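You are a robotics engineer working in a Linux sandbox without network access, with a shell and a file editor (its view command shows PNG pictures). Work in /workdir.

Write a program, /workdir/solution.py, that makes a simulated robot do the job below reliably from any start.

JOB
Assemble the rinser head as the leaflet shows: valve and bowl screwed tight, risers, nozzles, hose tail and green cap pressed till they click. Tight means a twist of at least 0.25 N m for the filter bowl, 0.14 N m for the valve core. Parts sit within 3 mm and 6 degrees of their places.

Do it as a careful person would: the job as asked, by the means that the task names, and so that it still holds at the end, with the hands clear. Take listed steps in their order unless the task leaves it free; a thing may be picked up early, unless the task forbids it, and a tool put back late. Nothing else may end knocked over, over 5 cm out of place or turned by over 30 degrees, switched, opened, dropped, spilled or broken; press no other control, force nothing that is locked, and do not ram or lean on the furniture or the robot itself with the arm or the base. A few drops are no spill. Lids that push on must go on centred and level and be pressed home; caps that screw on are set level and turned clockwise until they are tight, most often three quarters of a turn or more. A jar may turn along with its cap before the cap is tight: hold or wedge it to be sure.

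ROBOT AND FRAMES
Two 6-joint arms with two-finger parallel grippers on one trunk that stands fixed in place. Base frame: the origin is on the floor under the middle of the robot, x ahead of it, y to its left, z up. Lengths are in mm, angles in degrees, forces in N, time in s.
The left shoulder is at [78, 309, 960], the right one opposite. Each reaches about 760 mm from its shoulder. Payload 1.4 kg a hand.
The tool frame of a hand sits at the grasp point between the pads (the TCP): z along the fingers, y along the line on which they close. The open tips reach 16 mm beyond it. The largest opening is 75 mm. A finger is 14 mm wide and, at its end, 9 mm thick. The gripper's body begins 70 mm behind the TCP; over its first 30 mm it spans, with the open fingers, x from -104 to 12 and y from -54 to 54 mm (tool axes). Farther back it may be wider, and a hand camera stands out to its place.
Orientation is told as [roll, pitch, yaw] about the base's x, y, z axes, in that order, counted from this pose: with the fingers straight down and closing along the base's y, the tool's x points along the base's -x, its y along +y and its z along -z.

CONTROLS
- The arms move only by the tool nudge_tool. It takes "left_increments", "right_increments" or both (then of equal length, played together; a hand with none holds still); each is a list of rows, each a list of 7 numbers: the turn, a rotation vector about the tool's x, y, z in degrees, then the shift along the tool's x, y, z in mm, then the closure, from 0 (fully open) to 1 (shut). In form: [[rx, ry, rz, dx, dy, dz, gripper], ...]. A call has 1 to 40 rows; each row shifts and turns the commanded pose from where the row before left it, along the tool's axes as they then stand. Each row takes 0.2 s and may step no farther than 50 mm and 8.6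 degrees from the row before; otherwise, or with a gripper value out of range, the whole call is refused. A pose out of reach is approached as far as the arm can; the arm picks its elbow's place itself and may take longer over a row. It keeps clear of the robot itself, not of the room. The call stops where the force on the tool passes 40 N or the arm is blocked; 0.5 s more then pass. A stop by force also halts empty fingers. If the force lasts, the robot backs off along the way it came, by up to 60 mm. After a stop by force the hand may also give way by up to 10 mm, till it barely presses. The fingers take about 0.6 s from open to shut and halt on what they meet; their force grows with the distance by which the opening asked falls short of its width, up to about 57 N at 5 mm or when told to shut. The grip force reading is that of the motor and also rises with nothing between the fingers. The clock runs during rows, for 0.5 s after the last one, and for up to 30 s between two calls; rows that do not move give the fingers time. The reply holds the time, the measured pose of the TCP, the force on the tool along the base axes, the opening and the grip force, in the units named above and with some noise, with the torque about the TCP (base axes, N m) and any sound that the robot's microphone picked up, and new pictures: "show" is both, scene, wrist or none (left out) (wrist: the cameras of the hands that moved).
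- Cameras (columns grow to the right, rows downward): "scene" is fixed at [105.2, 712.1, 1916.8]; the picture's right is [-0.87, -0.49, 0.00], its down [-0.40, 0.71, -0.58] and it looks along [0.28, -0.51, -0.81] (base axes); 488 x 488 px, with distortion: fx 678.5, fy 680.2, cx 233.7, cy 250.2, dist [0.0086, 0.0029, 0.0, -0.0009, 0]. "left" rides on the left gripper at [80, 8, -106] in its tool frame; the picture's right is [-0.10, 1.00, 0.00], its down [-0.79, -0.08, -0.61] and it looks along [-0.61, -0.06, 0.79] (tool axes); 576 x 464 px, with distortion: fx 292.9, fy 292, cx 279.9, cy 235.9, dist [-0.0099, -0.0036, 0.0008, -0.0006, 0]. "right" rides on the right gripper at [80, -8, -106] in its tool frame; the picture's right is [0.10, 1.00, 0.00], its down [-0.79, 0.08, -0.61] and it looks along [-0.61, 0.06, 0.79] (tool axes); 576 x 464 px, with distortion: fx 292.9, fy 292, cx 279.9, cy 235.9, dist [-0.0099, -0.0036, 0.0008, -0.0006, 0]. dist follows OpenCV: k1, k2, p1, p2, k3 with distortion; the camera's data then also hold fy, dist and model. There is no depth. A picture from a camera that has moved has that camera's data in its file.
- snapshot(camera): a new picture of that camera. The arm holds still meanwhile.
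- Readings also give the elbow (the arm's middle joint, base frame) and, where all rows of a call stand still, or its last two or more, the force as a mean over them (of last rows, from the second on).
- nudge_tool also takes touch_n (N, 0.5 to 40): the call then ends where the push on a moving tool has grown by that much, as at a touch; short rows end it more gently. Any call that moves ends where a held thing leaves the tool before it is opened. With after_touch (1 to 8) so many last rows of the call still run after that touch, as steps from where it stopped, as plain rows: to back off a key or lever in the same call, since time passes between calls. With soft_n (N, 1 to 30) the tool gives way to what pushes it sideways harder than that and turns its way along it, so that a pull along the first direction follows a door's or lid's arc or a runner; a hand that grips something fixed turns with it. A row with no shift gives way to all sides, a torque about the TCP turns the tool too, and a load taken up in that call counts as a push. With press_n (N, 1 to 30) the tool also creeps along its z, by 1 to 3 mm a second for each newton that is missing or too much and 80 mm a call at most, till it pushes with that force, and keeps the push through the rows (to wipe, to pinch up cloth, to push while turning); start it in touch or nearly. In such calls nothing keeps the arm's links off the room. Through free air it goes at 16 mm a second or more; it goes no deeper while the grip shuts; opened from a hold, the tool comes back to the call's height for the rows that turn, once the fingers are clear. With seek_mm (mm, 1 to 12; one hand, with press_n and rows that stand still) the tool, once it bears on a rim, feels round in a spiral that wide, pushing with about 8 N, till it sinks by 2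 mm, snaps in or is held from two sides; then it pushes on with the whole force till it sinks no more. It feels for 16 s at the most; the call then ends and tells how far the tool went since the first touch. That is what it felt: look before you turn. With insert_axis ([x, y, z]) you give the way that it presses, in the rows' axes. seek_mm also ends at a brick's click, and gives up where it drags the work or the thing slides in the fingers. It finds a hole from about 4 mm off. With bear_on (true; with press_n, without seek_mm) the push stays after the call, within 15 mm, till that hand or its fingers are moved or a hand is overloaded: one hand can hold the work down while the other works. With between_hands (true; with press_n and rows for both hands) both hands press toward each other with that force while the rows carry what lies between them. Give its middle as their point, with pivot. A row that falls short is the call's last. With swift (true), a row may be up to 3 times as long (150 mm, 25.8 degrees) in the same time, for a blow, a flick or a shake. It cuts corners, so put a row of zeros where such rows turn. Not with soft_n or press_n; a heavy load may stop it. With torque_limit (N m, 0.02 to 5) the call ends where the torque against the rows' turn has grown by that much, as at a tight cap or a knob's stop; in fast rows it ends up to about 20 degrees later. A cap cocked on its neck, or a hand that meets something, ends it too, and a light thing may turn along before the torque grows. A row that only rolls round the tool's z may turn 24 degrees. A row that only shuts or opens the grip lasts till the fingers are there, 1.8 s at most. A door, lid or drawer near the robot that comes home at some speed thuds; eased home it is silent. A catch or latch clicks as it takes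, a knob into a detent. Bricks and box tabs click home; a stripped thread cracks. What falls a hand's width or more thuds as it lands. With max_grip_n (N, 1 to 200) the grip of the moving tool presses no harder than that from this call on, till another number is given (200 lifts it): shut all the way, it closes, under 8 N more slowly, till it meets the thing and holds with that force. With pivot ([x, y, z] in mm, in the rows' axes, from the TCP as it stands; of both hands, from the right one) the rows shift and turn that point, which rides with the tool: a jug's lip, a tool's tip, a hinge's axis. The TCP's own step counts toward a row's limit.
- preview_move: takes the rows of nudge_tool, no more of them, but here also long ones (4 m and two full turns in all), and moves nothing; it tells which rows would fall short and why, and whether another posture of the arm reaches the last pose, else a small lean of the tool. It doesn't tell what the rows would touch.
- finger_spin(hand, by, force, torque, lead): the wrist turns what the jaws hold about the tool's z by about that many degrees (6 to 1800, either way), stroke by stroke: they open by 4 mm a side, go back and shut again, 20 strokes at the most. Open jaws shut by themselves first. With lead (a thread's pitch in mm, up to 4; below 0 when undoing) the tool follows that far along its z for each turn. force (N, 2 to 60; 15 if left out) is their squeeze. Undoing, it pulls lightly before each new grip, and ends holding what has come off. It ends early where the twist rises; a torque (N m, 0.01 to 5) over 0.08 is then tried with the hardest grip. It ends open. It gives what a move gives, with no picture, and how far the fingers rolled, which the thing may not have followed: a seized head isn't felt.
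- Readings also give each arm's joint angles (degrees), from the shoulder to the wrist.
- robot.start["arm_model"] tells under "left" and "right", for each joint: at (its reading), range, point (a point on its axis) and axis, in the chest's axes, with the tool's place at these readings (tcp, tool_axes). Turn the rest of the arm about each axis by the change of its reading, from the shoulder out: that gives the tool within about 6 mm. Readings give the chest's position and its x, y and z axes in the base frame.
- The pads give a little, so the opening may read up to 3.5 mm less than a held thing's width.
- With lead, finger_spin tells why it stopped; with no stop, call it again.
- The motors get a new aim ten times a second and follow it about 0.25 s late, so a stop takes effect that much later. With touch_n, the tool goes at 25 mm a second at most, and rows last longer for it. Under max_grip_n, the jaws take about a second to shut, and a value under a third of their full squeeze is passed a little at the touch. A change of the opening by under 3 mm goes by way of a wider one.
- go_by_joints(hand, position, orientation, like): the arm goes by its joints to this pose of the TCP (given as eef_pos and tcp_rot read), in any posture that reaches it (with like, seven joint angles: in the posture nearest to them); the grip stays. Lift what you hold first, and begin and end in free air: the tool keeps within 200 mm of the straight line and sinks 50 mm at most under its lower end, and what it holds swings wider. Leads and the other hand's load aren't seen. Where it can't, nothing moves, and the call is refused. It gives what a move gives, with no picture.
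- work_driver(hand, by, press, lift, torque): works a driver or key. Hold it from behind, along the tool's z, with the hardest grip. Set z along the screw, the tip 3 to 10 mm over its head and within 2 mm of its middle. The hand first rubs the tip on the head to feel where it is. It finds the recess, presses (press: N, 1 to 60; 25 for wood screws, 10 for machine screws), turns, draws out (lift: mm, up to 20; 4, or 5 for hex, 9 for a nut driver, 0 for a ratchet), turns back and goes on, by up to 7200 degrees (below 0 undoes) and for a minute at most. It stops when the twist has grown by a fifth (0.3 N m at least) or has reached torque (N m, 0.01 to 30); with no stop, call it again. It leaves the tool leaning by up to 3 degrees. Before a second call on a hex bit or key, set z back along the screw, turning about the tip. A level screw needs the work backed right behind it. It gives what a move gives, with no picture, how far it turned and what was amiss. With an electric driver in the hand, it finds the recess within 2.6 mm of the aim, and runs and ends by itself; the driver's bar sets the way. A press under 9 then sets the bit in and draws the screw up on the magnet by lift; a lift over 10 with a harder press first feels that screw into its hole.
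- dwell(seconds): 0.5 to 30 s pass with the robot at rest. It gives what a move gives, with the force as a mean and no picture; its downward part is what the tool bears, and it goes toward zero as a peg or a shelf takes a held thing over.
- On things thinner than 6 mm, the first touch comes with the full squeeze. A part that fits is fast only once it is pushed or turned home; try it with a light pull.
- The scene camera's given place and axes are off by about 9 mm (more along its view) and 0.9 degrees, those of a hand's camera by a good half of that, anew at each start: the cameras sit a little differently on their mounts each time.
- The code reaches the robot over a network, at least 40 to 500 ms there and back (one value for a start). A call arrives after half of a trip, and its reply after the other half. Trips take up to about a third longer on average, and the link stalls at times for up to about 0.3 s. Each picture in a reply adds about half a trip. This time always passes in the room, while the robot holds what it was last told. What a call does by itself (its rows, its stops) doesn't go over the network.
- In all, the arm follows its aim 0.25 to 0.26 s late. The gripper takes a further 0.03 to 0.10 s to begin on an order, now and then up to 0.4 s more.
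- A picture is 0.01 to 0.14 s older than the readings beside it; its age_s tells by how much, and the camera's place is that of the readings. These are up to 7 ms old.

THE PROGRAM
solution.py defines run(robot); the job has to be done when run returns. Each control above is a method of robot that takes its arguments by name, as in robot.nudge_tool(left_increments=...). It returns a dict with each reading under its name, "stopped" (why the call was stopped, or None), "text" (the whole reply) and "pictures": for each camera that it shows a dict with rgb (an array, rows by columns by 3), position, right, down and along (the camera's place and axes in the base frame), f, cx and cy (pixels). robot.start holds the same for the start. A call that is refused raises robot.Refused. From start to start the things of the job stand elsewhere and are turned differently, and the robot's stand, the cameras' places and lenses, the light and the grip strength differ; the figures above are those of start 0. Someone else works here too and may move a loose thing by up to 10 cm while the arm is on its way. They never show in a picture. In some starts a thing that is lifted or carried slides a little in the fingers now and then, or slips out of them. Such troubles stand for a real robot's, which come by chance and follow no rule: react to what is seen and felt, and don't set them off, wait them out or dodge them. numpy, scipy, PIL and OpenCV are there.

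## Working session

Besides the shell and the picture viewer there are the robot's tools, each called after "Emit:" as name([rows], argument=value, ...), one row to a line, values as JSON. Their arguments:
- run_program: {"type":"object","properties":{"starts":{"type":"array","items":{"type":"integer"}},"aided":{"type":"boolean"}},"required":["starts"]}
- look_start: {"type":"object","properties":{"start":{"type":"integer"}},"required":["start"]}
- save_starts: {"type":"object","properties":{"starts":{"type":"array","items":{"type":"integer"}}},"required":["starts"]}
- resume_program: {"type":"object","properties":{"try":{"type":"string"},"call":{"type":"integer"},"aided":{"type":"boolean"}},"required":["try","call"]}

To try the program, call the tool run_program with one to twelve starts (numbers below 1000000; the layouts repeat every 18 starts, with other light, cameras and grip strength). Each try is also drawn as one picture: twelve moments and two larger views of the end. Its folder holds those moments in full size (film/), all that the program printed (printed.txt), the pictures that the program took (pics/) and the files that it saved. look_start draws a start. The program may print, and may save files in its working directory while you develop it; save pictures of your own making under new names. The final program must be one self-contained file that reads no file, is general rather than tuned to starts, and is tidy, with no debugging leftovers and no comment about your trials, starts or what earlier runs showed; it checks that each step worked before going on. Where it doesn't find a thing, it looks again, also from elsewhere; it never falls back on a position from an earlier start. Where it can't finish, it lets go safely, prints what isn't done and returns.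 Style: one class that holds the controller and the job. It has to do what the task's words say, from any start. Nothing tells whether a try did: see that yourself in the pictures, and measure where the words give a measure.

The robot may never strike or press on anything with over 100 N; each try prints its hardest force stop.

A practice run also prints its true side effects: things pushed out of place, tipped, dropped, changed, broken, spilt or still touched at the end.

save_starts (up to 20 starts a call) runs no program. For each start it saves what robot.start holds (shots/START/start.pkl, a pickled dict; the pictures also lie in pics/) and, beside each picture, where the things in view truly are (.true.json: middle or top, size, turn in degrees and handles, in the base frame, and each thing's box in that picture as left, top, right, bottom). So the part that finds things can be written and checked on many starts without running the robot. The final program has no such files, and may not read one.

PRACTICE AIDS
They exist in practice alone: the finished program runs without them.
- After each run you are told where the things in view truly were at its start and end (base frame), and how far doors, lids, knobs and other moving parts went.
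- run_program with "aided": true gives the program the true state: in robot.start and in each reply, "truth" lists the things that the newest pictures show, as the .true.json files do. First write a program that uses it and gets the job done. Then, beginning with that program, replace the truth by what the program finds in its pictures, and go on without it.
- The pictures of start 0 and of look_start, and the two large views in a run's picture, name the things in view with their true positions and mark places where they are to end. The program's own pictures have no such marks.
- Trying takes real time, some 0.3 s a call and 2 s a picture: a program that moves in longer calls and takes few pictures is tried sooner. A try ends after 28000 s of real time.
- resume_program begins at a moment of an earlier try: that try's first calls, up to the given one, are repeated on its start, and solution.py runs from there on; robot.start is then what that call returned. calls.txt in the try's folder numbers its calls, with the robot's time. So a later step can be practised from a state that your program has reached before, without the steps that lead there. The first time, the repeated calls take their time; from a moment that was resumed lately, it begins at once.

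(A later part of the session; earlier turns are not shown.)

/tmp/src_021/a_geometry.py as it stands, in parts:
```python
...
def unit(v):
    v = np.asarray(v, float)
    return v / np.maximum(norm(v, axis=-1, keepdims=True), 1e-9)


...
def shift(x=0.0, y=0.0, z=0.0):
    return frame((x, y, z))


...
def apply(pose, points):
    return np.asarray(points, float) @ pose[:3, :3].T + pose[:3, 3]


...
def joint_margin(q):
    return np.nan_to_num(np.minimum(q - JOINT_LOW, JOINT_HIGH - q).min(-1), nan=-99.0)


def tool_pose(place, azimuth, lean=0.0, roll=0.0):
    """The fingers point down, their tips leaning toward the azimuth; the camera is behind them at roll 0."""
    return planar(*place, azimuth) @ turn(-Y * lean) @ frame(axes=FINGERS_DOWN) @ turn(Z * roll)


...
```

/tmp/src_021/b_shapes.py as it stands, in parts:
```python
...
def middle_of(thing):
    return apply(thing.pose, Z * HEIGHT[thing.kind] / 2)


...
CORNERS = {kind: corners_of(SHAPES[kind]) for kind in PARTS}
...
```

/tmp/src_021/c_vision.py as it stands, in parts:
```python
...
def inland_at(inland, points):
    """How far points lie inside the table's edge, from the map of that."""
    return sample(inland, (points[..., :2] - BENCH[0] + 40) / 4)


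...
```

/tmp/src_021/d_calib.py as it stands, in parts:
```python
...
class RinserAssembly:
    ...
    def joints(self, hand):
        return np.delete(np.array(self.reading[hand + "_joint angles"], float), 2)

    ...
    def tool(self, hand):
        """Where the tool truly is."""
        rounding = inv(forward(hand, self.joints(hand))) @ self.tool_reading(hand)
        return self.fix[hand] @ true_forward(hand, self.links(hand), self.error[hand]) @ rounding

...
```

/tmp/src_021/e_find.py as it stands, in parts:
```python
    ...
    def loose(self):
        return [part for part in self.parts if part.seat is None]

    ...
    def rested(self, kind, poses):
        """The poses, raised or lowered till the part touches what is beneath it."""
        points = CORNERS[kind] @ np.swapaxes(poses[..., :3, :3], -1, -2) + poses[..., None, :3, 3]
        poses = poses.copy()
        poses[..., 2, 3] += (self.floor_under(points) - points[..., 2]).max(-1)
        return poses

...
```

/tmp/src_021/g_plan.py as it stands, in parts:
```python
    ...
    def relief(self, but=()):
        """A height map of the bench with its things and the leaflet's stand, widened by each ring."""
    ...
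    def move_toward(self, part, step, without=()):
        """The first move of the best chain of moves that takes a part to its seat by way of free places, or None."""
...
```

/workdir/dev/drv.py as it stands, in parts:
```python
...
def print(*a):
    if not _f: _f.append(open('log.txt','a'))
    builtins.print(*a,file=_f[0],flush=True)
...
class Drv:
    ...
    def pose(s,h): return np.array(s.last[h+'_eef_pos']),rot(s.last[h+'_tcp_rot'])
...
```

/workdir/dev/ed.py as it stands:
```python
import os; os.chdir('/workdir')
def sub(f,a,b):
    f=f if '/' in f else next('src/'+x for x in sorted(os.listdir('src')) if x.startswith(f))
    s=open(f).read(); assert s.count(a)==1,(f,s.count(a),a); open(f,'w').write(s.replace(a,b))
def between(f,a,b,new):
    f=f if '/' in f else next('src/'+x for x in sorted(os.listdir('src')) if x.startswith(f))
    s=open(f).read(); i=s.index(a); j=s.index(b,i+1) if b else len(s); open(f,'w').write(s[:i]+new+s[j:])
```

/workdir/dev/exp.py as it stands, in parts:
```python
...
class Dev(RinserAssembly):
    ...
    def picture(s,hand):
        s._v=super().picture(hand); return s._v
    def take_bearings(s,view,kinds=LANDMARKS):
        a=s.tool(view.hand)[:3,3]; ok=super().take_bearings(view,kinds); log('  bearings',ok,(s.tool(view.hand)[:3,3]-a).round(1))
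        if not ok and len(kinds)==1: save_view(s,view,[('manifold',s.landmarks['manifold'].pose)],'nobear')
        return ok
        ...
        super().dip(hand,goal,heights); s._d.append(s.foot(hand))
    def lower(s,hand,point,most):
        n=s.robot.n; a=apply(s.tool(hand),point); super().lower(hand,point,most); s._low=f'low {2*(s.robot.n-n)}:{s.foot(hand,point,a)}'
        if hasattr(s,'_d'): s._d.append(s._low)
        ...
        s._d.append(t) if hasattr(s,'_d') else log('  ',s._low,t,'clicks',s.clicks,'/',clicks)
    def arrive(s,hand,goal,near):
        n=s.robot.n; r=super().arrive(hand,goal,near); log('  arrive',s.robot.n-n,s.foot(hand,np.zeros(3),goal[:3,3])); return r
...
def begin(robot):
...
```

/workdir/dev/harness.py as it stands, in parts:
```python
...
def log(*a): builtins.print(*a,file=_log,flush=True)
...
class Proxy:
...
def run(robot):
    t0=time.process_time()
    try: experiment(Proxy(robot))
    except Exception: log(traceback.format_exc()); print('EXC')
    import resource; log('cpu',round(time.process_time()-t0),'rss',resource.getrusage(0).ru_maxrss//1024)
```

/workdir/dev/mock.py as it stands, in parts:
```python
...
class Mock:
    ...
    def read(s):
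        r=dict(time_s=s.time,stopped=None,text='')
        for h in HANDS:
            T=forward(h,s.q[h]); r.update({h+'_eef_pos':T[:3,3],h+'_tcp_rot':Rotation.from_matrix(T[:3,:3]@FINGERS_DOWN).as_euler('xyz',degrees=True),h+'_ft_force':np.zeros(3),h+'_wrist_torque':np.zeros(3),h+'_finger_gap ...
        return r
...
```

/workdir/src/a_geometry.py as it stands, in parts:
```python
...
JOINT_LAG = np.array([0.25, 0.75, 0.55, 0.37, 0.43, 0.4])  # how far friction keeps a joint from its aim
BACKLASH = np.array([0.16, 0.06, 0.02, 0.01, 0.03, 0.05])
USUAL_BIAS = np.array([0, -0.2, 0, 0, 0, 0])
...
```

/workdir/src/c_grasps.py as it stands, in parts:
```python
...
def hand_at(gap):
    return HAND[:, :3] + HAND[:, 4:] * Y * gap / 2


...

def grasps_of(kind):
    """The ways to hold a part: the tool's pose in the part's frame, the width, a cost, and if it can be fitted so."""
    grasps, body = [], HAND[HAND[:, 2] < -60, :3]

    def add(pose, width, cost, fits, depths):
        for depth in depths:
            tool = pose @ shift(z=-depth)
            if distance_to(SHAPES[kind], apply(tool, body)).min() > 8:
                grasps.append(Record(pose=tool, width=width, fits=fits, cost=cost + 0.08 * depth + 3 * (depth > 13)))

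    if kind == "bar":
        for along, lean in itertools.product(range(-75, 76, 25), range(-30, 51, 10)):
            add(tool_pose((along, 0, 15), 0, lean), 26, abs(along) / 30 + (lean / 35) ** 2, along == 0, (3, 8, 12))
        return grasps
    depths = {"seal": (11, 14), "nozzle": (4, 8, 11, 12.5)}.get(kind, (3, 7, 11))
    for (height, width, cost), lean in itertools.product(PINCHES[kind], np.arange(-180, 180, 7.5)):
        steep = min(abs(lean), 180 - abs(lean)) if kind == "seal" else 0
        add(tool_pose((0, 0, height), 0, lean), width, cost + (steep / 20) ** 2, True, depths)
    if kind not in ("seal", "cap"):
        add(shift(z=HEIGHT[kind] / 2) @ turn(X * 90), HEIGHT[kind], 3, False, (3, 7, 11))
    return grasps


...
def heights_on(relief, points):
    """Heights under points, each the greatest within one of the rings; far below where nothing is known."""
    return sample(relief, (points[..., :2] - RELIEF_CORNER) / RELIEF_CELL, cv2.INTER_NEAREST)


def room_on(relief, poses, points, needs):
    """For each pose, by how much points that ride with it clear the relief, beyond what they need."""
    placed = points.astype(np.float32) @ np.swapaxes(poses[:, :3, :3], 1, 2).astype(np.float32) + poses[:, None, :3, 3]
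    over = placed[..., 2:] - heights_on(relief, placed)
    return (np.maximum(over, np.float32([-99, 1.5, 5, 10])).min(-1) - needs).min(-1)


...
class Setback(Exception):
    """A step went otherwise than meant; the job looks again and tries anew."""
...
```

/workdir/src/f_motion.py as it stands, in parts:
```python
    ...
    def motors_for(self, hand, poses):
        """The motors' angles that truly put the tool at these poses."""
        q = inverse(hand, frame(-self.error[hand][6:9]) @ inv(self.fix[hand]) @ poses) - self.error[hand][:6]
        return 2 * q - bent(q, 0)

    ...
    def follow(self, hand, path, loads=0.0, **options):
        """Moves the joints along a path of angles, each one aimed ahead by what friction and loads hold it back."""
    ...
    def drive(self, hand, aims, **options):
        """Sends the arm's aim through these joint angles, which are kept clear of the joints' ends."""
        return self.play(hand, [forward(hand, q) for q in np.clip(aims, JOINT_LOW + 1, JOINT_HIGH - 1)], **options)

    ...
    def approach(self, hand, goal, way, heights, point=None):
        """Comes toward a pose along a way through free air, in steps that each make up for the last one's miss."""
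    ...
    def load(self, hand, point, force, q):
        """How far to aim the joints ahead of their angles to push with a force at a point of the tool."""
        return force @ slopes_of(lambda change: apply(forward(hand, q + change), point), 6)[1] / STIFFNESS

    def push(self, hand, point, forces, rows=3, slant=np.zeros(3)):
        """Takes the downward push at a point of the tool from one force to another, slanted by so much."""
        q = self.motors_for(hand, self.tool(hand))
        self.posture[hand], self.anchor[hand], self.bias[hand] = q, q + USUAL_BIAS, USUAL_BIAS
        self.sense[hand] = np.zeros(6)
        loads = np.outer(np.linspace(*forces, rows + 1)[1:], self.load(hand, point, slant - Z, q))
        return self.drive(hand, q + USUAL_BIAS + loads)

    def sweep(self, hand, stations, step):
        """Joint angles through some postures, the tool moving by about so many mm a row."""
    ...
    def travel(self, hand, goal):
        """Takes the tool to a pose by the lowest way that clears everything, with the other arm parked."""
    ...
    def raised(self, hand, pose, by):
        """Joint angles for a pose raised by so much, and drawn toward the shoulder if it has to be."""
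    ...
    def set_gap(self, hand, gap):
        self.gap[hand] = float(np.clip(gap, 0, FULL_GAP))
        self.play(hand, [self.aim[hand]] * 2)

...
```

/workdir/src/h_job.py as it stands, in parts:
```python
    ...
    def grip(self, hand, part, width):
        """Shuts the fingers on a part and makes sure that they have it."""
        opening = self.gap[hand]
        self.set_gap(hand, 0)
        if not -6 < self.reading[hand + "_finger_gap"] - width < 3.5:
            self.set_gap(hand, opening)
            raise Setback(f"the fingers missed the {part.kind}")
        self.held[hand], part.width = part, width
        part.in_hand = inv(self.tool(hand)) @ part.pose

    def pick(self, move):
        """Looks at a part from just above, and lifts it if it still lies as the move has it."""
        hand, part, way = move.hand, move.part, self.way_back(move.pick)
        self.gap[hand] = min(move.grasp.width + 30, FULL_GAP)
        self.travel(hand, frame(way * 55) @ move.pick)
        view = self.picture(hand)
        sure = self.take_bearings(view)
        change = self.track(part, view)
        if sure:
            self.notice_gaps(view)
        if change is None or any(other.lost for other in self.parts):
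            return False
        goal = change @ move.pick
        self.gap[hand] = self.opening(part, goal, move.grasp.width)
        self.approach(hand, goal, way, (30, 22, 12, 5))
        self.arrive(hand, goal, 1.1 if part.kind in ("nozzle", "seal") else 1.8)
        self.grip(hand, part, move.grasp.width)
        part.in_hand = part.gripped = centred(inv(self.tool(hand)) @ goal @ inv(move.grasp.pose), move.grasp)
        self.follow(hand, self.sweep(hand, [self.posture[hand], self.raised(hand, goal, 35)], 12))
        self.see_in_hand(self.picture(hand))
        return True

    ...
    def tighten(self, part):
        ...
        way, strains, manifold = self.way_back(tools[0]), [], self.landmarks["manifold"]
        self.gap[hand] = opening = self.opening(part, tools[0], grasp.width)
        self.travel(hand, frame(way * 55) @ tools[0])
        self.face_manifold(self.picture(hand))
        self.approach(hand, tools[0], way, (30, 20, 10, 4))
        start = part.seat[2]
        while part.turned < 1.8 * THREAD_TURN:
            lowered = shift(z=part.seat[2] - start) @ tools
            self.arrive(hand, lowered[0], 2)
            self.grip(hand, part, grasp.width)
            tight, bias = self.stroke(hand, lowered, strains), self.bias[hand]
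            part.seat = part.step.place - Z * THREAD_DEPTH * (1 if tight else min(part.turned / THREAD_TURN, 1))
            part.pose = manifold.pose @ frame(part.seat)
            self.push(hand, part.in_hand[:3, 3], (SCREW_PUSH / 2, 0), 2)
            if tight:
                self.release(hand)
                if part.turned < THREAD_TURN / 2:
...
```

View /workdir/v/a.png

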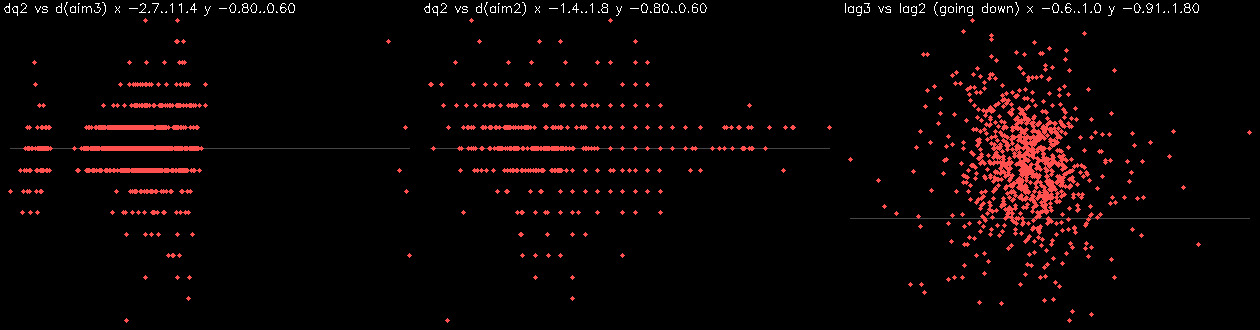

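```bash
cd /workdir; export OMP_NUM_THREADS=1 OPENBLAS_NUM_THREADS=1; cp -r src /tmp/src_026; cat > /tmp/e.py <<'E'
exec(open('/workdir/dev/ed.py').read())
between('f_motion','    def arrive(','    def lower(','''    def ease(self, hand):
        """Takes the joints to be where they are meant to be, with nothing learnt; returns an aim that leaves them so."""
        self.posture[hand], self.bias[hand] = self.motors_for(hand, self.tool(hand)), USUAL_BIAS
        self.sense[hand], self.anchor[hand] = np.zeros(6), self.posture[hand] + USUAL_BIAS
        return self.anchor[hand]

    def arrive(self, hand, goal, leeway):
        """Takes the tool the last bit to a pose, till it is within the leeway along each of its axes.

        The joints are aimed a little short of what friction takes, and farther only when they stay stuck.
        """
        miss, shares, last = self.approach(hand, goal, Z, (leeway[2] / 2,)) - Z * leeway[2] / 2, np.zeros(6), np.zeros(6)
        for count in range(10):
            beyond = np.abs(miss @ goal[:3, :3]) / leeway
            if norm(beyond) < 1 + 0.06 * count or shares.max() > 1.7:
                break
            aim, before = self.ease(hand), self.joints(hand)
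            steering = self.steering(hand, np.zeros(3), aim)
            step = steering @ np.clip(miss, -5, 5)
            if abs(miss[2]) < 0.6 * leeway[2]:
                step = np.linalg.pinv(inv(steering[2:5])[:2] * [0, 1, 1]) @ miss[:2]
                step = np.r_[0, 0, step, 0]
            step *= np.abs(step) > 0.12
            shares = np.where(step * last > 0, shares + 0.35, 0)
            self.drive(hand, [aim + 0.85 * step + np.sign(step) * JOINT_LAG * (CREEP_SHARE + shares)] * 2)
            last = step * (np.abs(self.joints(hand) - before) < np.clip(0.4 * np.abs(step), 0.05, 0.25))
            miss = (goal - self.tool(hand))[:3, 3]
        self.aim_eased = self.ease(hand)
        if np.max(np.abs(miss @ goal[:3, :3]) - leeway) > 2.5:
            raise Setback(f"the {hand} hand's fingers met something")

''')
sub('f_motion',"        self.aim_eased = self.ease(hand)\n","        self.ease(hand)\n")
sub('f_motion','''        q = self.motors_for(hand, self.tool(hand))
        self.posture[hand], self.anchor[hand], self.bias[hand] = q, q + USUAL_BIAS, USUAL_BIAS
        self.sense[hand] = np.zeros(6)
        loads = np.outer(np.linspace(*forces, rows + 1)[1:], self.load(hand, point, slant - Z, q))
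        return self.drive(hand, q + USUAL_BIAS + loads)''','''        aim = self.ease(hand)
        loads = np.outer(np.linspace(*forces, rows + 1)[1:], self.load(hand, point, slant - Z, aim))
        return self.drive(hand, aim + loads)''')
sub('a_geometry',"BACKLASH = ","CREEP_SHARE = np.array([1, 1, 0.6, 0.6, 0.95, 1])  # how much of that is made up for at first, in small moves\nBACKLASH = ")
sub('h_job','self.arrive(hand, goal, 1.1 if part.kind in ("nozzle", "seal") else 1.8)','self.arrive(hand, goal, np.array(GRASP_LEEWAY.get(part.kind, (2.2, 2.5, 3.5))))')
sub('h_job','self.arrive(hand, lowered[0], 2)','self.arrive(hand, lowered[0], np.array([2.5, 2.5, 2.5]))')
sub('h_job','''        opening = self.gap[hand]
        self.set_gap(hand, 0)''','''        opening, self.gap[hand] = self.gap[hand], 0.0
        self.drive(hand, [self.ease(hand)] * 2)''')
sub('c_grasps','''

def grasps_of(''','''GRASP_LEEWAY = {"nozzle": (1.6, 2.2, 1.8), "seal": (2.2, 1.6, 1.5), "cap": (2.2, 2.5, 2), "core": (2, 2.5, 2.2),
                "tail": (1.8, 2.5, 2.2)}  # by how much the tool may miss these small pinches, along its axes


def grasps_of(''')
sub('e_find','''        points = CORNERS[kind] @ np.swapaxes(poses[..., :3, :3], -1, -2) + poses[..., None, :3, 3]
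        poses = poses.copy()
''','''        points = CORNERS[kind] @ np.swapaxes(poses[..., :3, :3], -1, -2) + poses[..., None, :3, 3]
        outward = (points - points.mean(-2, keepdims=True)) * [1, 1, 0]
        points, poses = points - unit(outward) * np.minimum(norm(outward, axis=-1, keepdims=True), 3.5), poses.copy()
''')
sub('e_find','"""The poses, raised or lowered till the part touches what is beneath it."""','"""The poses, raised or lowered till the part touches what is beneath it, though not by its very rim."""')
E
python3 /tmp/e.py; sed -n '/def rested/,/return poses/p' src/e_find.py; cat dev/mock.py; grep -n "BENCH\b" src/*.py | head; grep -n "^CORNERS\|^def corners" -A6 src/b_shapes.py
```

```text
    def rested(self, kind, poses):
        """The poses, raised or lowered till the part touches what is beneath it, though not by its very rim."""
        points = CORNERS[kind] @ np.swapaxes(poses[..., :3, :3], -1, -2) + poses[..., None, :3, 3]
        outward = (points - points.mean(-2, keepdims=True)) * [1, 1, 0]
        points, poses = points - unit(outward) * np.minimum(norm(outward, axis=-1, keepdims=True), 3.5), poses.copy()
        poses[..., 2, 3] += (self.floor_under(points) - points[..., 2]).max(-1)
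        return poses
"smoke test of motion experiments: python3 dev/mock.py (kinematic arm with deadband and tolerant IK)"
import os; os.makedirs('/tmp/mock_start3',exist_ok=True); os.chdir('/tmp/mock_start3'); open('log.txt','w')
exec(open('/workdir/dev/harness.py').read())
class Mock:
    class Refused(Exception): pass
    def __init__(s):
        s.q={h:inverse(h,PARK[h]) for h in HANDS}; s.t=dict(s.q); s.aim=dict(PARK); s.time=0; s.start=s.read()
    def read(s):
        r=dict(time_s=s.time,stopped=None,text='')
        for h in HANDS:
            T=forward(h,s.q[h]); r.update({h+'_eef_pos':T[:3,3],h+'_tcp_rot':Rotation.from_matrix(T[:3,:3]@FINGERS_DOWN).as_euler('xyz',degrees=True),h+'_ft_force':np.zeros(3),h+'_wrist_torque':np.zeros(3),h+'_finger_gap':30,h+'_finger_force':0,h+'_joint angles':np.insert(s.q[h],2,0)})
        return r
    def go_by_joints(s,hand,position,orientation,like):
        h=hand; s.aim[h]=frame(position,Rotation.from_euler('xyz',orientation,degrees=True).as_matrix()@FINGERS_DOWN); s.t[h]=inverse(h,s.aim[h])
        s.q[h]=np.clip(s.q[h],s.t[h]-JOINT_LAG*1.1,s.t[h]+JOINT_LAG*.9); return s.read()
    def nudge_tool(s,**k):
        for h in HANDS:
            for row in k.get(h+'_increments',[]):
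                assert norm(row[:3])<=8.6 and norm(row[3:6])<=50
                st=np.roll(row[:6],3)
                for f in (.5,1):
                    A=s.aim[h]@twist(st*f)
                    for _ in range(30):
                        e,Jm=slopes_of(lambda c:untwist(inv(A)@forward(h,s.t[h]+c))*np.r_[[1e-3]*3,[np.pi/180]*3],6); Jm=Jm*180/np.pi
                        if norm(e[:3])<1e-3 and norm(e[3:])<.008: break
                        s.t[h]=s.t[h]-np.degrees(Jm.T@np.linalg.solve(Jm@Jm.T+.01*np.eye(6),e))
                    s.q[h]=np.clip(s.q[h],s.t[h]-JOINT_LAG*1.1,s.t[h]+JOINT_LAG*.9)
                s.aim[h]=A; s.time+=.2
        s.time+=.7; return s.read()
run(Mock()); print(open('log.txt').read()[-3000:])
src/b_shapes.py:4:BENCH = np.array([[300.0, -480.0], [700.0, 520.0]])  # the stretch that the arms work on, as far as it is table
src/c_vision.py:50:    return sample(inland, (points[..., :2] - BENCH[0] + 40) / 4)
src/c_vision.py:59:    inside = ((hits > BENCH[0]) & (hits < BENCH[1])).all(-1)
src/c_vision.py:65:    xs, ys = (np.arange(low, high, 6.0) for low, high in BENCH.T)
src/c_vision.py:347:    xs, ys = (np.arange(low - 40, high + 40, cell) for low, high in BENCH.T)
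src/e_find.py:33:        xs, ys = (np.arange(low + 8, high - 8, cell) for low, high in BENCH.T)
src/g_plan.py:6:        heights = np.tile(np.clip(TABLE + 2 * (xs - BENCH[1, 0]), TABLE, 1010), (700, 1)).astype(np.float32)
176:def corners_of(shape):
177-    """Points along the edges of a shape, among them those that it can rest on."""
178-    return np.vstack([np.vstack([run[0] for run in edges_of(solid, solid.middle)]) if solid.radii is None
179-                      else hull_of(solid) for solid in shape if solid.half[2] > 0])
180-
181-
182-SKIN = {kind: skin_of(SHAPES[kind], 200) for kind in PARTS}
183:CORNERS = {kind: corners_of(SHAPES[kind]) for kind in PARTS}
184-
185-# One finger at no opening, in the tool's frame: its outer edge nearest the camera, its inner edge farthest from it.
186-FINGER_OUTER = np.array([[6.8, 2.5, 13.9], [7.2, 7.1, -13.5], [8.5, 21.6, -52.0], [5.8, 23.7, -66.2]])
187-FINGER_INNER = np.array([[4.7, 0.0, 14.5], [-4.4, 0.0, 14.4], [-16.5, -0.2, 0.1], [-45.6, 1.6, -33.2]])
188-
189-
```

```bash
cd /workdir; export OMP_NUM_THREADS=1 OPENBLAS_NUM_THREADS=1; cat > dev/exp_now.py <<'E'
def probe(J,hand,goal,label):
    J.travel(hand,shift(z=45)@goal); ok=J.take_bearings(J.picture(hand))
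    J.approach(hand,goal,Z,(25,12,4)); zs=[]
    for _ in range(30):
        J.follow(hand,[J.posture[hand]-2.5*J.steering(hand,np.zeros(3),J.posture[hand])[:,2]]); zs.append(J.tool(hand)[2,3])
        if len(zs)>3 and zs[-4]-zs[-1]<1.3: break
    T=J.tool(hand); M=J.landmarks['manifold'].pose
    log('PROBE',label,ok,'lean %.1f'%(np.degrees(np.arccos(-T[2,2]))*np.sign(T[2,0])),'h %.1f'%(T[2,3]-TABLE),np.round(np.array(zs[-6:])-TABLE,1),'F',J.reading[hand+'_ft_force'],'T',(T[:3,:3].T@J.reading[hand+'_wrist_torque']).round(2),'edge',apply(inv(T)@M,[apply(inv(M),T[:3,3])[0],np.sign(apply(inv(M),T[:3,3])[1])*75,DECK]).round(1))
    J.push(hand,np.zeros(3),(1,0),1); J.follow(hand,J.sweep(hand,[J.posture[hand],J.raised(hand,T,40)],12))
def experiment(robot):
    J=begin(robot); M=J.landmarks['manifold'].pose; relief=J.relief()
    if START in (3,9):
        hand='right'; J.gap[hand]=20.
        for lean in ((0,30,35,40,45,50,60) if START==3 else (0,33,38,43,-45,-52,-58)):
            best=None
            for x,y,az in itertools.product(range(380,600,30),range(-460,0,30),range(-90,270,30)):
                T=tool_pose((x,y,TABLE),az,lean); P=apply(T,hand_at(30)); back=apply(T,[[-104,0,-48],[-82,0,-38]]); h=TABLE-min(P[:,2].min(),back[:,2].min())+3; T=shift(z=h)@T
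                m=joint_margin(J.motors_for(hand,np.array([T,shift(z=45)@T,shift(z=-20)@T]))).min()
                low=P[P[:,2]+h<TABLE+55]
                if m>6 and heights_on(relief,low)[:,2].max()<TABLE+1 and inland_at(J.inland,low).min()>10 and room_on(relief,T[None],hand_at(30)[P[:,2]+h>=TABLE+55],0)[0]>25:
                    c=min(m,20)-norm(T[:2,3]-M[:2,3])/20
                    if best is None or c>best[0]: best=(c,T)
            if best: probe(J,hand,best[1],f'table {lean}')
            else: log('no place',lean)
    elif START in (0,13):
        hand='right'; J.gap[hand]=20.; lean=30 if START==0 else 24
        for d in (12,22,34,48,62,78):
            best=None
            for side,x in itertools.product((1,-1),(-90,-30,0,20)):
                for az in (90,-90):
                    T=M@tool_pose((x,side*(75+d),DECK+22),az,lean)
                    if abs(apply(inv(M)@T,[-50,0,0])[1])>75+d: continue
                    m=joint_margin(J.motors_for(hand,np.array([T,shift(z=45)@T,shift(z=-25)@T]))).min()
                    c=min(m,15)+min(room_on(J.relief([J.landmarks['manifold']]),(shift(z=-22)@T)[None],hand_at(30),0)[0],8)*3+side
                    if m>2 and (best is None or c>best[0]): best=(c,T)
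            if best: probe(J,hand,best[1],f'edge {d}')
            else: log('no place',d)
    else:
        for p in sorted(J.loose(),key=lambda p:-middle_of(p)[0]-60*(p.kind in('nozzle','seal'))):
            if J.reading['time_s']>330: break
            if p.kind=='bar' or p.pose[2,2]<.99: continue
            try:
                m=J.move_toward(p,next(s for s in LEAFLET if s.kind==p.kind))
                if not m: continue
                log('MOVE',p.kind,m.hand,'to',0,'>',0,J.motors_for(m.hand,m.pick).round()); at=p.pose
                if J.pick(m): J.put(m.hand,J.rested(p.kind,at))
            except Setback as e: log('SETBACK',e)
    log('END')
E
python3 - <<'E'
import os
os.makedirs('/tmp/mock_start3',exist_ok=True); os.chdir('/tmp/mock_start3')
s=open('/workdir/dev/mock.py').read().split('run(Mock())')[0]; exec(s)
J=Dev(Proxy(Mock())); J.robot.verbose=0
g=tool_pose((560,-200,780),10,0); J.travel('right',shift(z=55)@g); J.approach('right',g,Z,(30,22,12,5)); J.arrive('right',g,np.array([.5,.5,.5])); J.arrive('right',shift(4,3,1)@g,np.array([.5,.5,.5])); print(open('log.txt').read())
E
```

```text
Traceback (most recent call last):
  File "<stdin>", line 5, in <module>
  File "/tmp/rinser_3865.py", line 1347, in approach
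    miss = self.learn(hand, point, apply(goal, point) + way * height, 0.7)
  File "<string>", line 23, in learn
  File "/tmp/rinser_3865.py", line 1332, in learn
    raise Setback(f"the {hand} hand met something")
Setback: the right hand met something
```

```bash
cd /workdir; ls; wc -l src/*.py dev/*.py; cat src/f_motion.py
```

```text
cache
dev
pics
runs
shots
solution.py
src
start0
v
   150 src/a_geometry.py
    28 src/a_palette.py
   203 src/b_shapes.py
   170 src/c_grasps.py
   387 src/c_vision.py
   174 src/d_calib.py
   130 src/e_find.py
   232 src/f_motion.py
   156 src/g_plan.py
   556 src/h_job.py
    39 dev/boot.py
    22 dev/br.py
    18 dev/cal.py
    19 dev/calls.py
    23 dev/collect_old.py
    66 dev/drv.py
     7 dev/ed.py
    29 dev/em.py
    95 dev/exp.py
    78 dev/exp1.py
     9 dev/exp_full.py
    48 dev/exp_now.py
    84 dev/fingerfit.py
    26 dev/fnd.py
    25 dev/free.py
    63 dev/harness.py
     7 dev/js.py
    42 dev/kin.py
    51 dev/learn.py
    17 dev/met.py
    60 dev/mfit.py
    30 dev/mock.py
    16 dev/moved.py
    13 dev/mysheet.py
    22 dev/plantest.py
    11 dev/plot.py
    32 dev/prof.py
    24 dev/prof2.py
    29 dev/shapefit.py
    40 dev/tcal.py
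    14 dev/touch.py
    16 dev/tower.py
    24 dev/vw.py
  3285 total
    # ------------------------------------------------------------ moving

    def motors_for(self, hand, poses):
        """The motors' angles that truly put the tool at these poses."""
        q = inverse(hand, frame(-self.error[hand][6:9]) @ inv(self.fix[hand]) @ poses) - self.error[hand][:6]
        return 2 * q - bent(q, 0)

    def pose_at(self, hand, q):
        return self.fix[hand] @ true_forward(hand, bent(q, 0), self.error[hand])

    def play(self, hand, aims, **options):
        """Sends the arm's aim through these poses; returns why it stopped, if it did."""
        rows, last = [], self.aim[hand]
        for aim in aims:
            step = untwist(inv(last) @ aim)
            count = int(max(norm(step[:3]) / 48, norm(step[3:]) / 8.4)) + 1
            for between in [last @ twist(step * k / count) for k in range(1, count + 1)]:
                row = untwist(inv(last) @ between)
                rows.append(([*map(float, np.roll(row, 3)), 1 - self.gap[hand] / FULL_GAP], between))
                last = between
        while rows:
            chunk, rows = rows[:40], rows[40:]
            self.reading = self.robot.nudge_tool(**{hand + "_increments": [row for row, _ in chunk]}, **options)
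            self.aim[hand] = chunk[-1][1]
            sounds = sounds_in(self.reading["text"])
            self.clicks += sounds.count("snap") - sounds.count("pop")
            if self.reading["stopped"]:
                self.aim[hand] = self.tool_reading(hand)
                self.posture[hand] = self.anchor[hand] = self.joints(hand)
            self.check_hold(hand)
            if self.reading["stopped"]:
                return self.reading["stopped"]
        return None

    def check_hold(self, hand):
        part = self.held[hand]
        if part and self.reading[hand + "_finger_gap"] < 0.4 * part.width:
            self.held[hand] = None
            if part.seat is None:
                part.pose, part.lost = self.rested(part.kind, self.tool(hand) @ part.in_hand), True
            raise Setback(f"the {part.kind} slipped out of the fingers")

    def follow(self, hand, path, loads=0.0, **options):
        """Moves the joints along a path of angles, each one aimed ahead by what friction and loads hold it back."""
        aims = []
        for q, load in zip(np.add(path, self.bias[hand]), loads * np.ones(np.shape(path))):
            moves = np.abs(q - self.anchor[hand]) > 0.1
            self.sense[hand] = np.where(moves, np.sign(q - self.anchor[hand]), self.sense[hand])
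            self.anchor[hand] = np.where(moves, q, self.anchor[hand])
            aims.append(q + load + self.sense[hand] * (JOINT_LAG + BACKLASH))
        self.posture[hand] = path[-1]
        return self.drive(hand, aims + aims[-1:], **options)

    def drive(self, hand, aims, **options):
        """Sends the arm's aim through these joint angles, which are kept clear of the joints' ends."""
        return self.play(hand, [forward(hand, q) for q in np.clip(aims, JOINT_LOW + 1, JOINT_HIGH - 1)], **options)

    def restate_aim(self, hand):
        """Tells the robot the arm's aim outright: stops and rows that fall short put the count of rows off."""
        aim = self.aim[hand]
        angles = Rotation.from_matrix(aim[:3, :3] @ FINGERS_DOWN).as_euler("xyz", degrees=True)
        try:
            self.reading = self.robot.go_by_joints(hand=hand, position=aim[:3, 3].tolist(), orientation=angles.tolist(),
                                                   like=list(self.reading[hand + "_joint angles"]))
        except self.robot.Refused:
            pass

    def steering(self, hand, point, q):
        """Joint angles per mm that shift a point of the tool by elbow and wrist, which stick least."""
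        slopes = slopes_of(lambda change: apply(forward(hand, q + change), point), 6)[1] * [0, 0, 1, 1, 1, 0]
        return slopes.T @ inv(slopes @ slopes.T + 0.1 * np.eye(3))

    def steered(self, hand, goal, point, offset):
        """Joint angles that put a point of the tool off its place in a pose, if possible with the shoulder as there."""
        q, target = self.raised(hand, goal, 0), apply(goal, point) + offset
        start = q = np.where(np.abs(q - self.posture[hand]) < [0.4, 0.7, 0, 0, 0, 0], self.posture[hand], q)
        for _ in range(4):
            q = q + self.steering(hand, point, q) @ (target - apply(self.pose_at(hand, q), point))
        if joint_margin(q) > 0.5 and np.abs(q - start).max() < 3 + 0.35 * norm(offset):
            return q
        return self.raised(hand, frame(offset) @ goal, 0)

    def learn(self, hand, point, meant, share=0.8):
        """Makes up from now on for a share of what a point of the tool has missed its place by.

        The shoulder is left where it has stuck, and leant downward into its friction so that it stays there.
        """
        miss = meant - apply(self.tool(hand), point)
        if norm(miss) > 25 or norm(miss) > 10 and norm(self.reading[hand + "_ft_force"]) > 8:
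            raise Setback(f"the {hand} hand met something")
        bias = np.clip(self.bias[hand] + share * self.steering(hand, point, self.posture[hand]) @ miss, -3.5, 3.5)
        bias[:2] = (self.joints(hand) + USUAL_BIAS - self.posture[hand])[:2]
        self.bias[hand], self.sense[hand][:2] = bias, (0, 0.5)
        self.anchor[hand] = np.r_[(self.posture[hand] + bias)[:2], self.anchor[hand][2:]]
        return miss

    def approach(self, hand, goal, way, heights, point=None):
        """Comes toward a pose along a way through free air, in steps that each make up for the last one's miss."""
        if point is None:
            point = self.held[hand].in_hand[:3, 3] if self.held[hand] else np.zeros(3)
        for height in heights:
            q = self.steered(hand, goal, point, way * height)
            if self.follow(hand, self.sweep(hand, [self.posture[hand], q], 7)):
                raise Setback(f"the {hand} hand met something")
            miss = self.learn(hand, point, apply(goal, point) + way * height, 0.7)
        return miss

    def ease(self, hand):
        """Takes the joints to be where they are meant to be, with nothing learnt; returns an aim that leaves them so."""
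        self.posture[hand], self.bias[hand] = self.motors_for(hand, self.tool(hand)), USUAL_BIAS
        self.sense[hand], self.anchor[hand] = np.zeros(6), self.posture[hand] + USUAL_BIAS
        return self.anchor[hand]

    def arrive(self, hand, goal, leeway):
        """Takes the tool the last bit to a pose, till it is within the leeway along each of its axes.

        The joints are aimed a little short of what friction takes, and farther only when they stay stuck.
        """
        miss, shares, last = self.approach(hand, goal, Z, (leeway[2] / 2,)) - Z * leeway[2] / 2, np.zeros(6), np.zeros(6)
        for count in range(10):
            beyond = np.abs(miss @ goal[:3, :3]) / leeway
            if norm(beyond) < 1 + 0.06 * count or shares.max() > 1.7:
                break
            aim, before = self.ease(hand), self.joints(hand)
            steering = self.steering(hand, np.zeros(3), aim)
            step = steering @ np.clip(miss, -5, 5)
            if abs(miss[2]) < 0.6 * leeway[2]:
                step = np.linalg.pinv(inv(steering[2:5])[:2] * [0, 1, 1]) @ miss[:2]
                step = np.r_[0, 0, step, 0]
            step *= np.abs(step) > 0.12
            shares = np.where(step * last > 0, shares + 0.35, 0)
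            self.drive(hand, [aim + 0.85 * step + np.sign(step) * JOINT_LAG * (CREEP_SHARE + shares)] * 2)
            last = step * (np.abs(self.joints(hand) - before) < np.clip(0.4 * np.abs(step), 0.05, 0.25))
            miss = (goal - self.tool(hand))[:3, 3]
        self.ease(hand)
        if np.max(np.abs(miss @ goal[:3, :3]) - leeway) > 2.5:
            raise Setback(f"the {hand} hand's fingers met something")

    def lower(self, hand, point, most):
        """Lowers a point of the tool in small steps, till it rests on something or has been sent that far."""
        levels, clicks = [apply(self.tool(hand), point)[2]], self.clicks
        for _ in range(int(most / 2)):
            stop = self.follow(hand, [self.posture[hand] - 2 * self.steering(hand, point, self.posture[hand])[:, 2]])
            levels.append(apply(self.tool(hand), point)[2])
            if stop or self.clicks != clicks or len(levels) > 2 and levels[-3] - levels[-1] < 1.8:
                break

    def load(self, hand, point, force, q):
        """How far to aim the joints ahead of their angles to push with a force at a point of the tool."""
        return force @ slopes_of(lambda change: apply(forward(hand, q + change), point), 6)[1] / STIFFNESS

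    def push(self, hand, point, forces, rows=3, slant=np.zeros(3)):
        """Takes the downward push at a point of the tool from one force to another, slanted by so much."""
        aim = self.ease(hand)
        loads = np.outer(np.linspace(*forces, rows + 1)[1:], self.load(hand, point, slant - Z, aim))
        return self.drive(hand, aim + loads)

    def sweep(self, hand, stations, step):
        """Joint angles through some postures, the tool moving by about so many mm a row."""
        path = []
        for start, goal in zip(stations, stations[1:]):
            poses = [forward(hand, start + (goal - start) * share) for share in np.linspace(0, 1, 7)]
            ways = [untwist(inv(a) @ b) for a, b in zip(poses, poses[1:])]
            count = int(6 * max(max(norm(way[:3]), 5.5 * norm(way[3:])) for way in ways) / step) + 1
            path += [start + (goal - start) * k / count for k in range(1, count + 1)]

    def travel(self, hand, goal):
        """Takes the tool to a pose by the lowest way that clears everything, with the other arm parked."""
        other = HANDS[1 - HANDS.index(hand)]
        if goal is not PARK[hand] and norm(self.tool(other)[:3, 3] - PARK[other][:3, 3]) > 60:
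            self.travel(other, PARK[other])
        self.fix[hand], self.bias[hand] = np.eye(4), USUAL_BIAS
        part, start = self.held[hand], self.tool(hand)
        points, needs = hand_at(max(self.reading[hand + "_finger_gap"], self.gap[hand]) + 10), HAND[:, 3]
        if part:
            points = np.vstack([points, apply(part.in_hand, CORNERS[part.kind][::4])])
            needs = np.r_[needs, np.zeros(len(points) - len(needs))]
        relief, ways = self.relief([part]), []
        ends = min(12, room_on(relief, np.array([start, goal]), points, needs).min() - 1)
        for level in (0, *range(830, 1011, 30)):
            stations = [self.raised(hand, start, max(level - start[2, 3], 0)), self.raised(hand, goal, max(level - goal[2, 3], 0))]
            path = self.sweep(hand, [self.posture[hand], *stations, self.raised(hand, goal, 0)], 28 if part else 42)
            room = room_on(relief, np.array([self.pose_at(hand, q) for q in self.sweep(hand, stations, 15)]), points, needs)
            ways.append((min(room.min(), 14 if level else ends), path))
            if room.min() >= (14 if level else max(ends, 5)):
                ways = ways[-1:]
                break
        stop = self.follow(hand, max(ways, key=lambda way: way[0])[1])
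        if stop:
            raise Setback(f"the {hand} arm was stopped on its way ({stop})")
        self.restate_aim(hand)

    def raised(self, hand, pose, by):
        """Joint angles for a pose raised by so much, and drawn toward the shoulder if it has to be."""
        inward = unit((SHOULDER[hand] - pose[:3, 3]) * [1, 1, 0])
        for back in (0, 10, 25, 50):
            q = self.motors_for(hand, frame(Z * by + inward * back) @ pose)
            if joint_margin(q) > -3:
                return q
        return np.clip(q, JOINT_LOW, JOINT_HIGH) if np.isfinite(q).all() else self.joints(hand)

    def set_gap(self, hand, gap):
        self.gap[hand] = float(np.clip(gap, 0, FULL_GAP))
        self.play(hand, [self.aim[hand]] * 2)

    def still_view(self, hand):
        """A view from a hand's camera, taken once the arm has come to rest."""
        for _ in range(3):
            before = self.tool_reading(hand)
            self.play(hand, [self.aim[hand]], show="wrist")
            if norm(untwist(inv(before) @ self.tool_reading(hand))) < 1.5:
                break
        return self.raw_view(hand)

    def picture(self, hand):
        return self.develop(self.still_view(hand))

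    def survey(self):
        """Looks over the bench with both hands, and learns their calibration from it."""
        views = []
        for hand in HANDS:
            self.travel(hand, PARK[hand])
        for hand in HANDS:
            for x, y, z, azimuth, lean in SURVEY:
                self.travel(hand, tool_pose((x, -y * SIDE[hand], z), -azimuth * SIDE[hand], lean))
                views.append(self.still_view(hand))
        for hand in HANDS:
            self.know_camera([view for view in views if view.hand == hand])
        self.calibrate([self.develop(view) for view in views])
        return views
```

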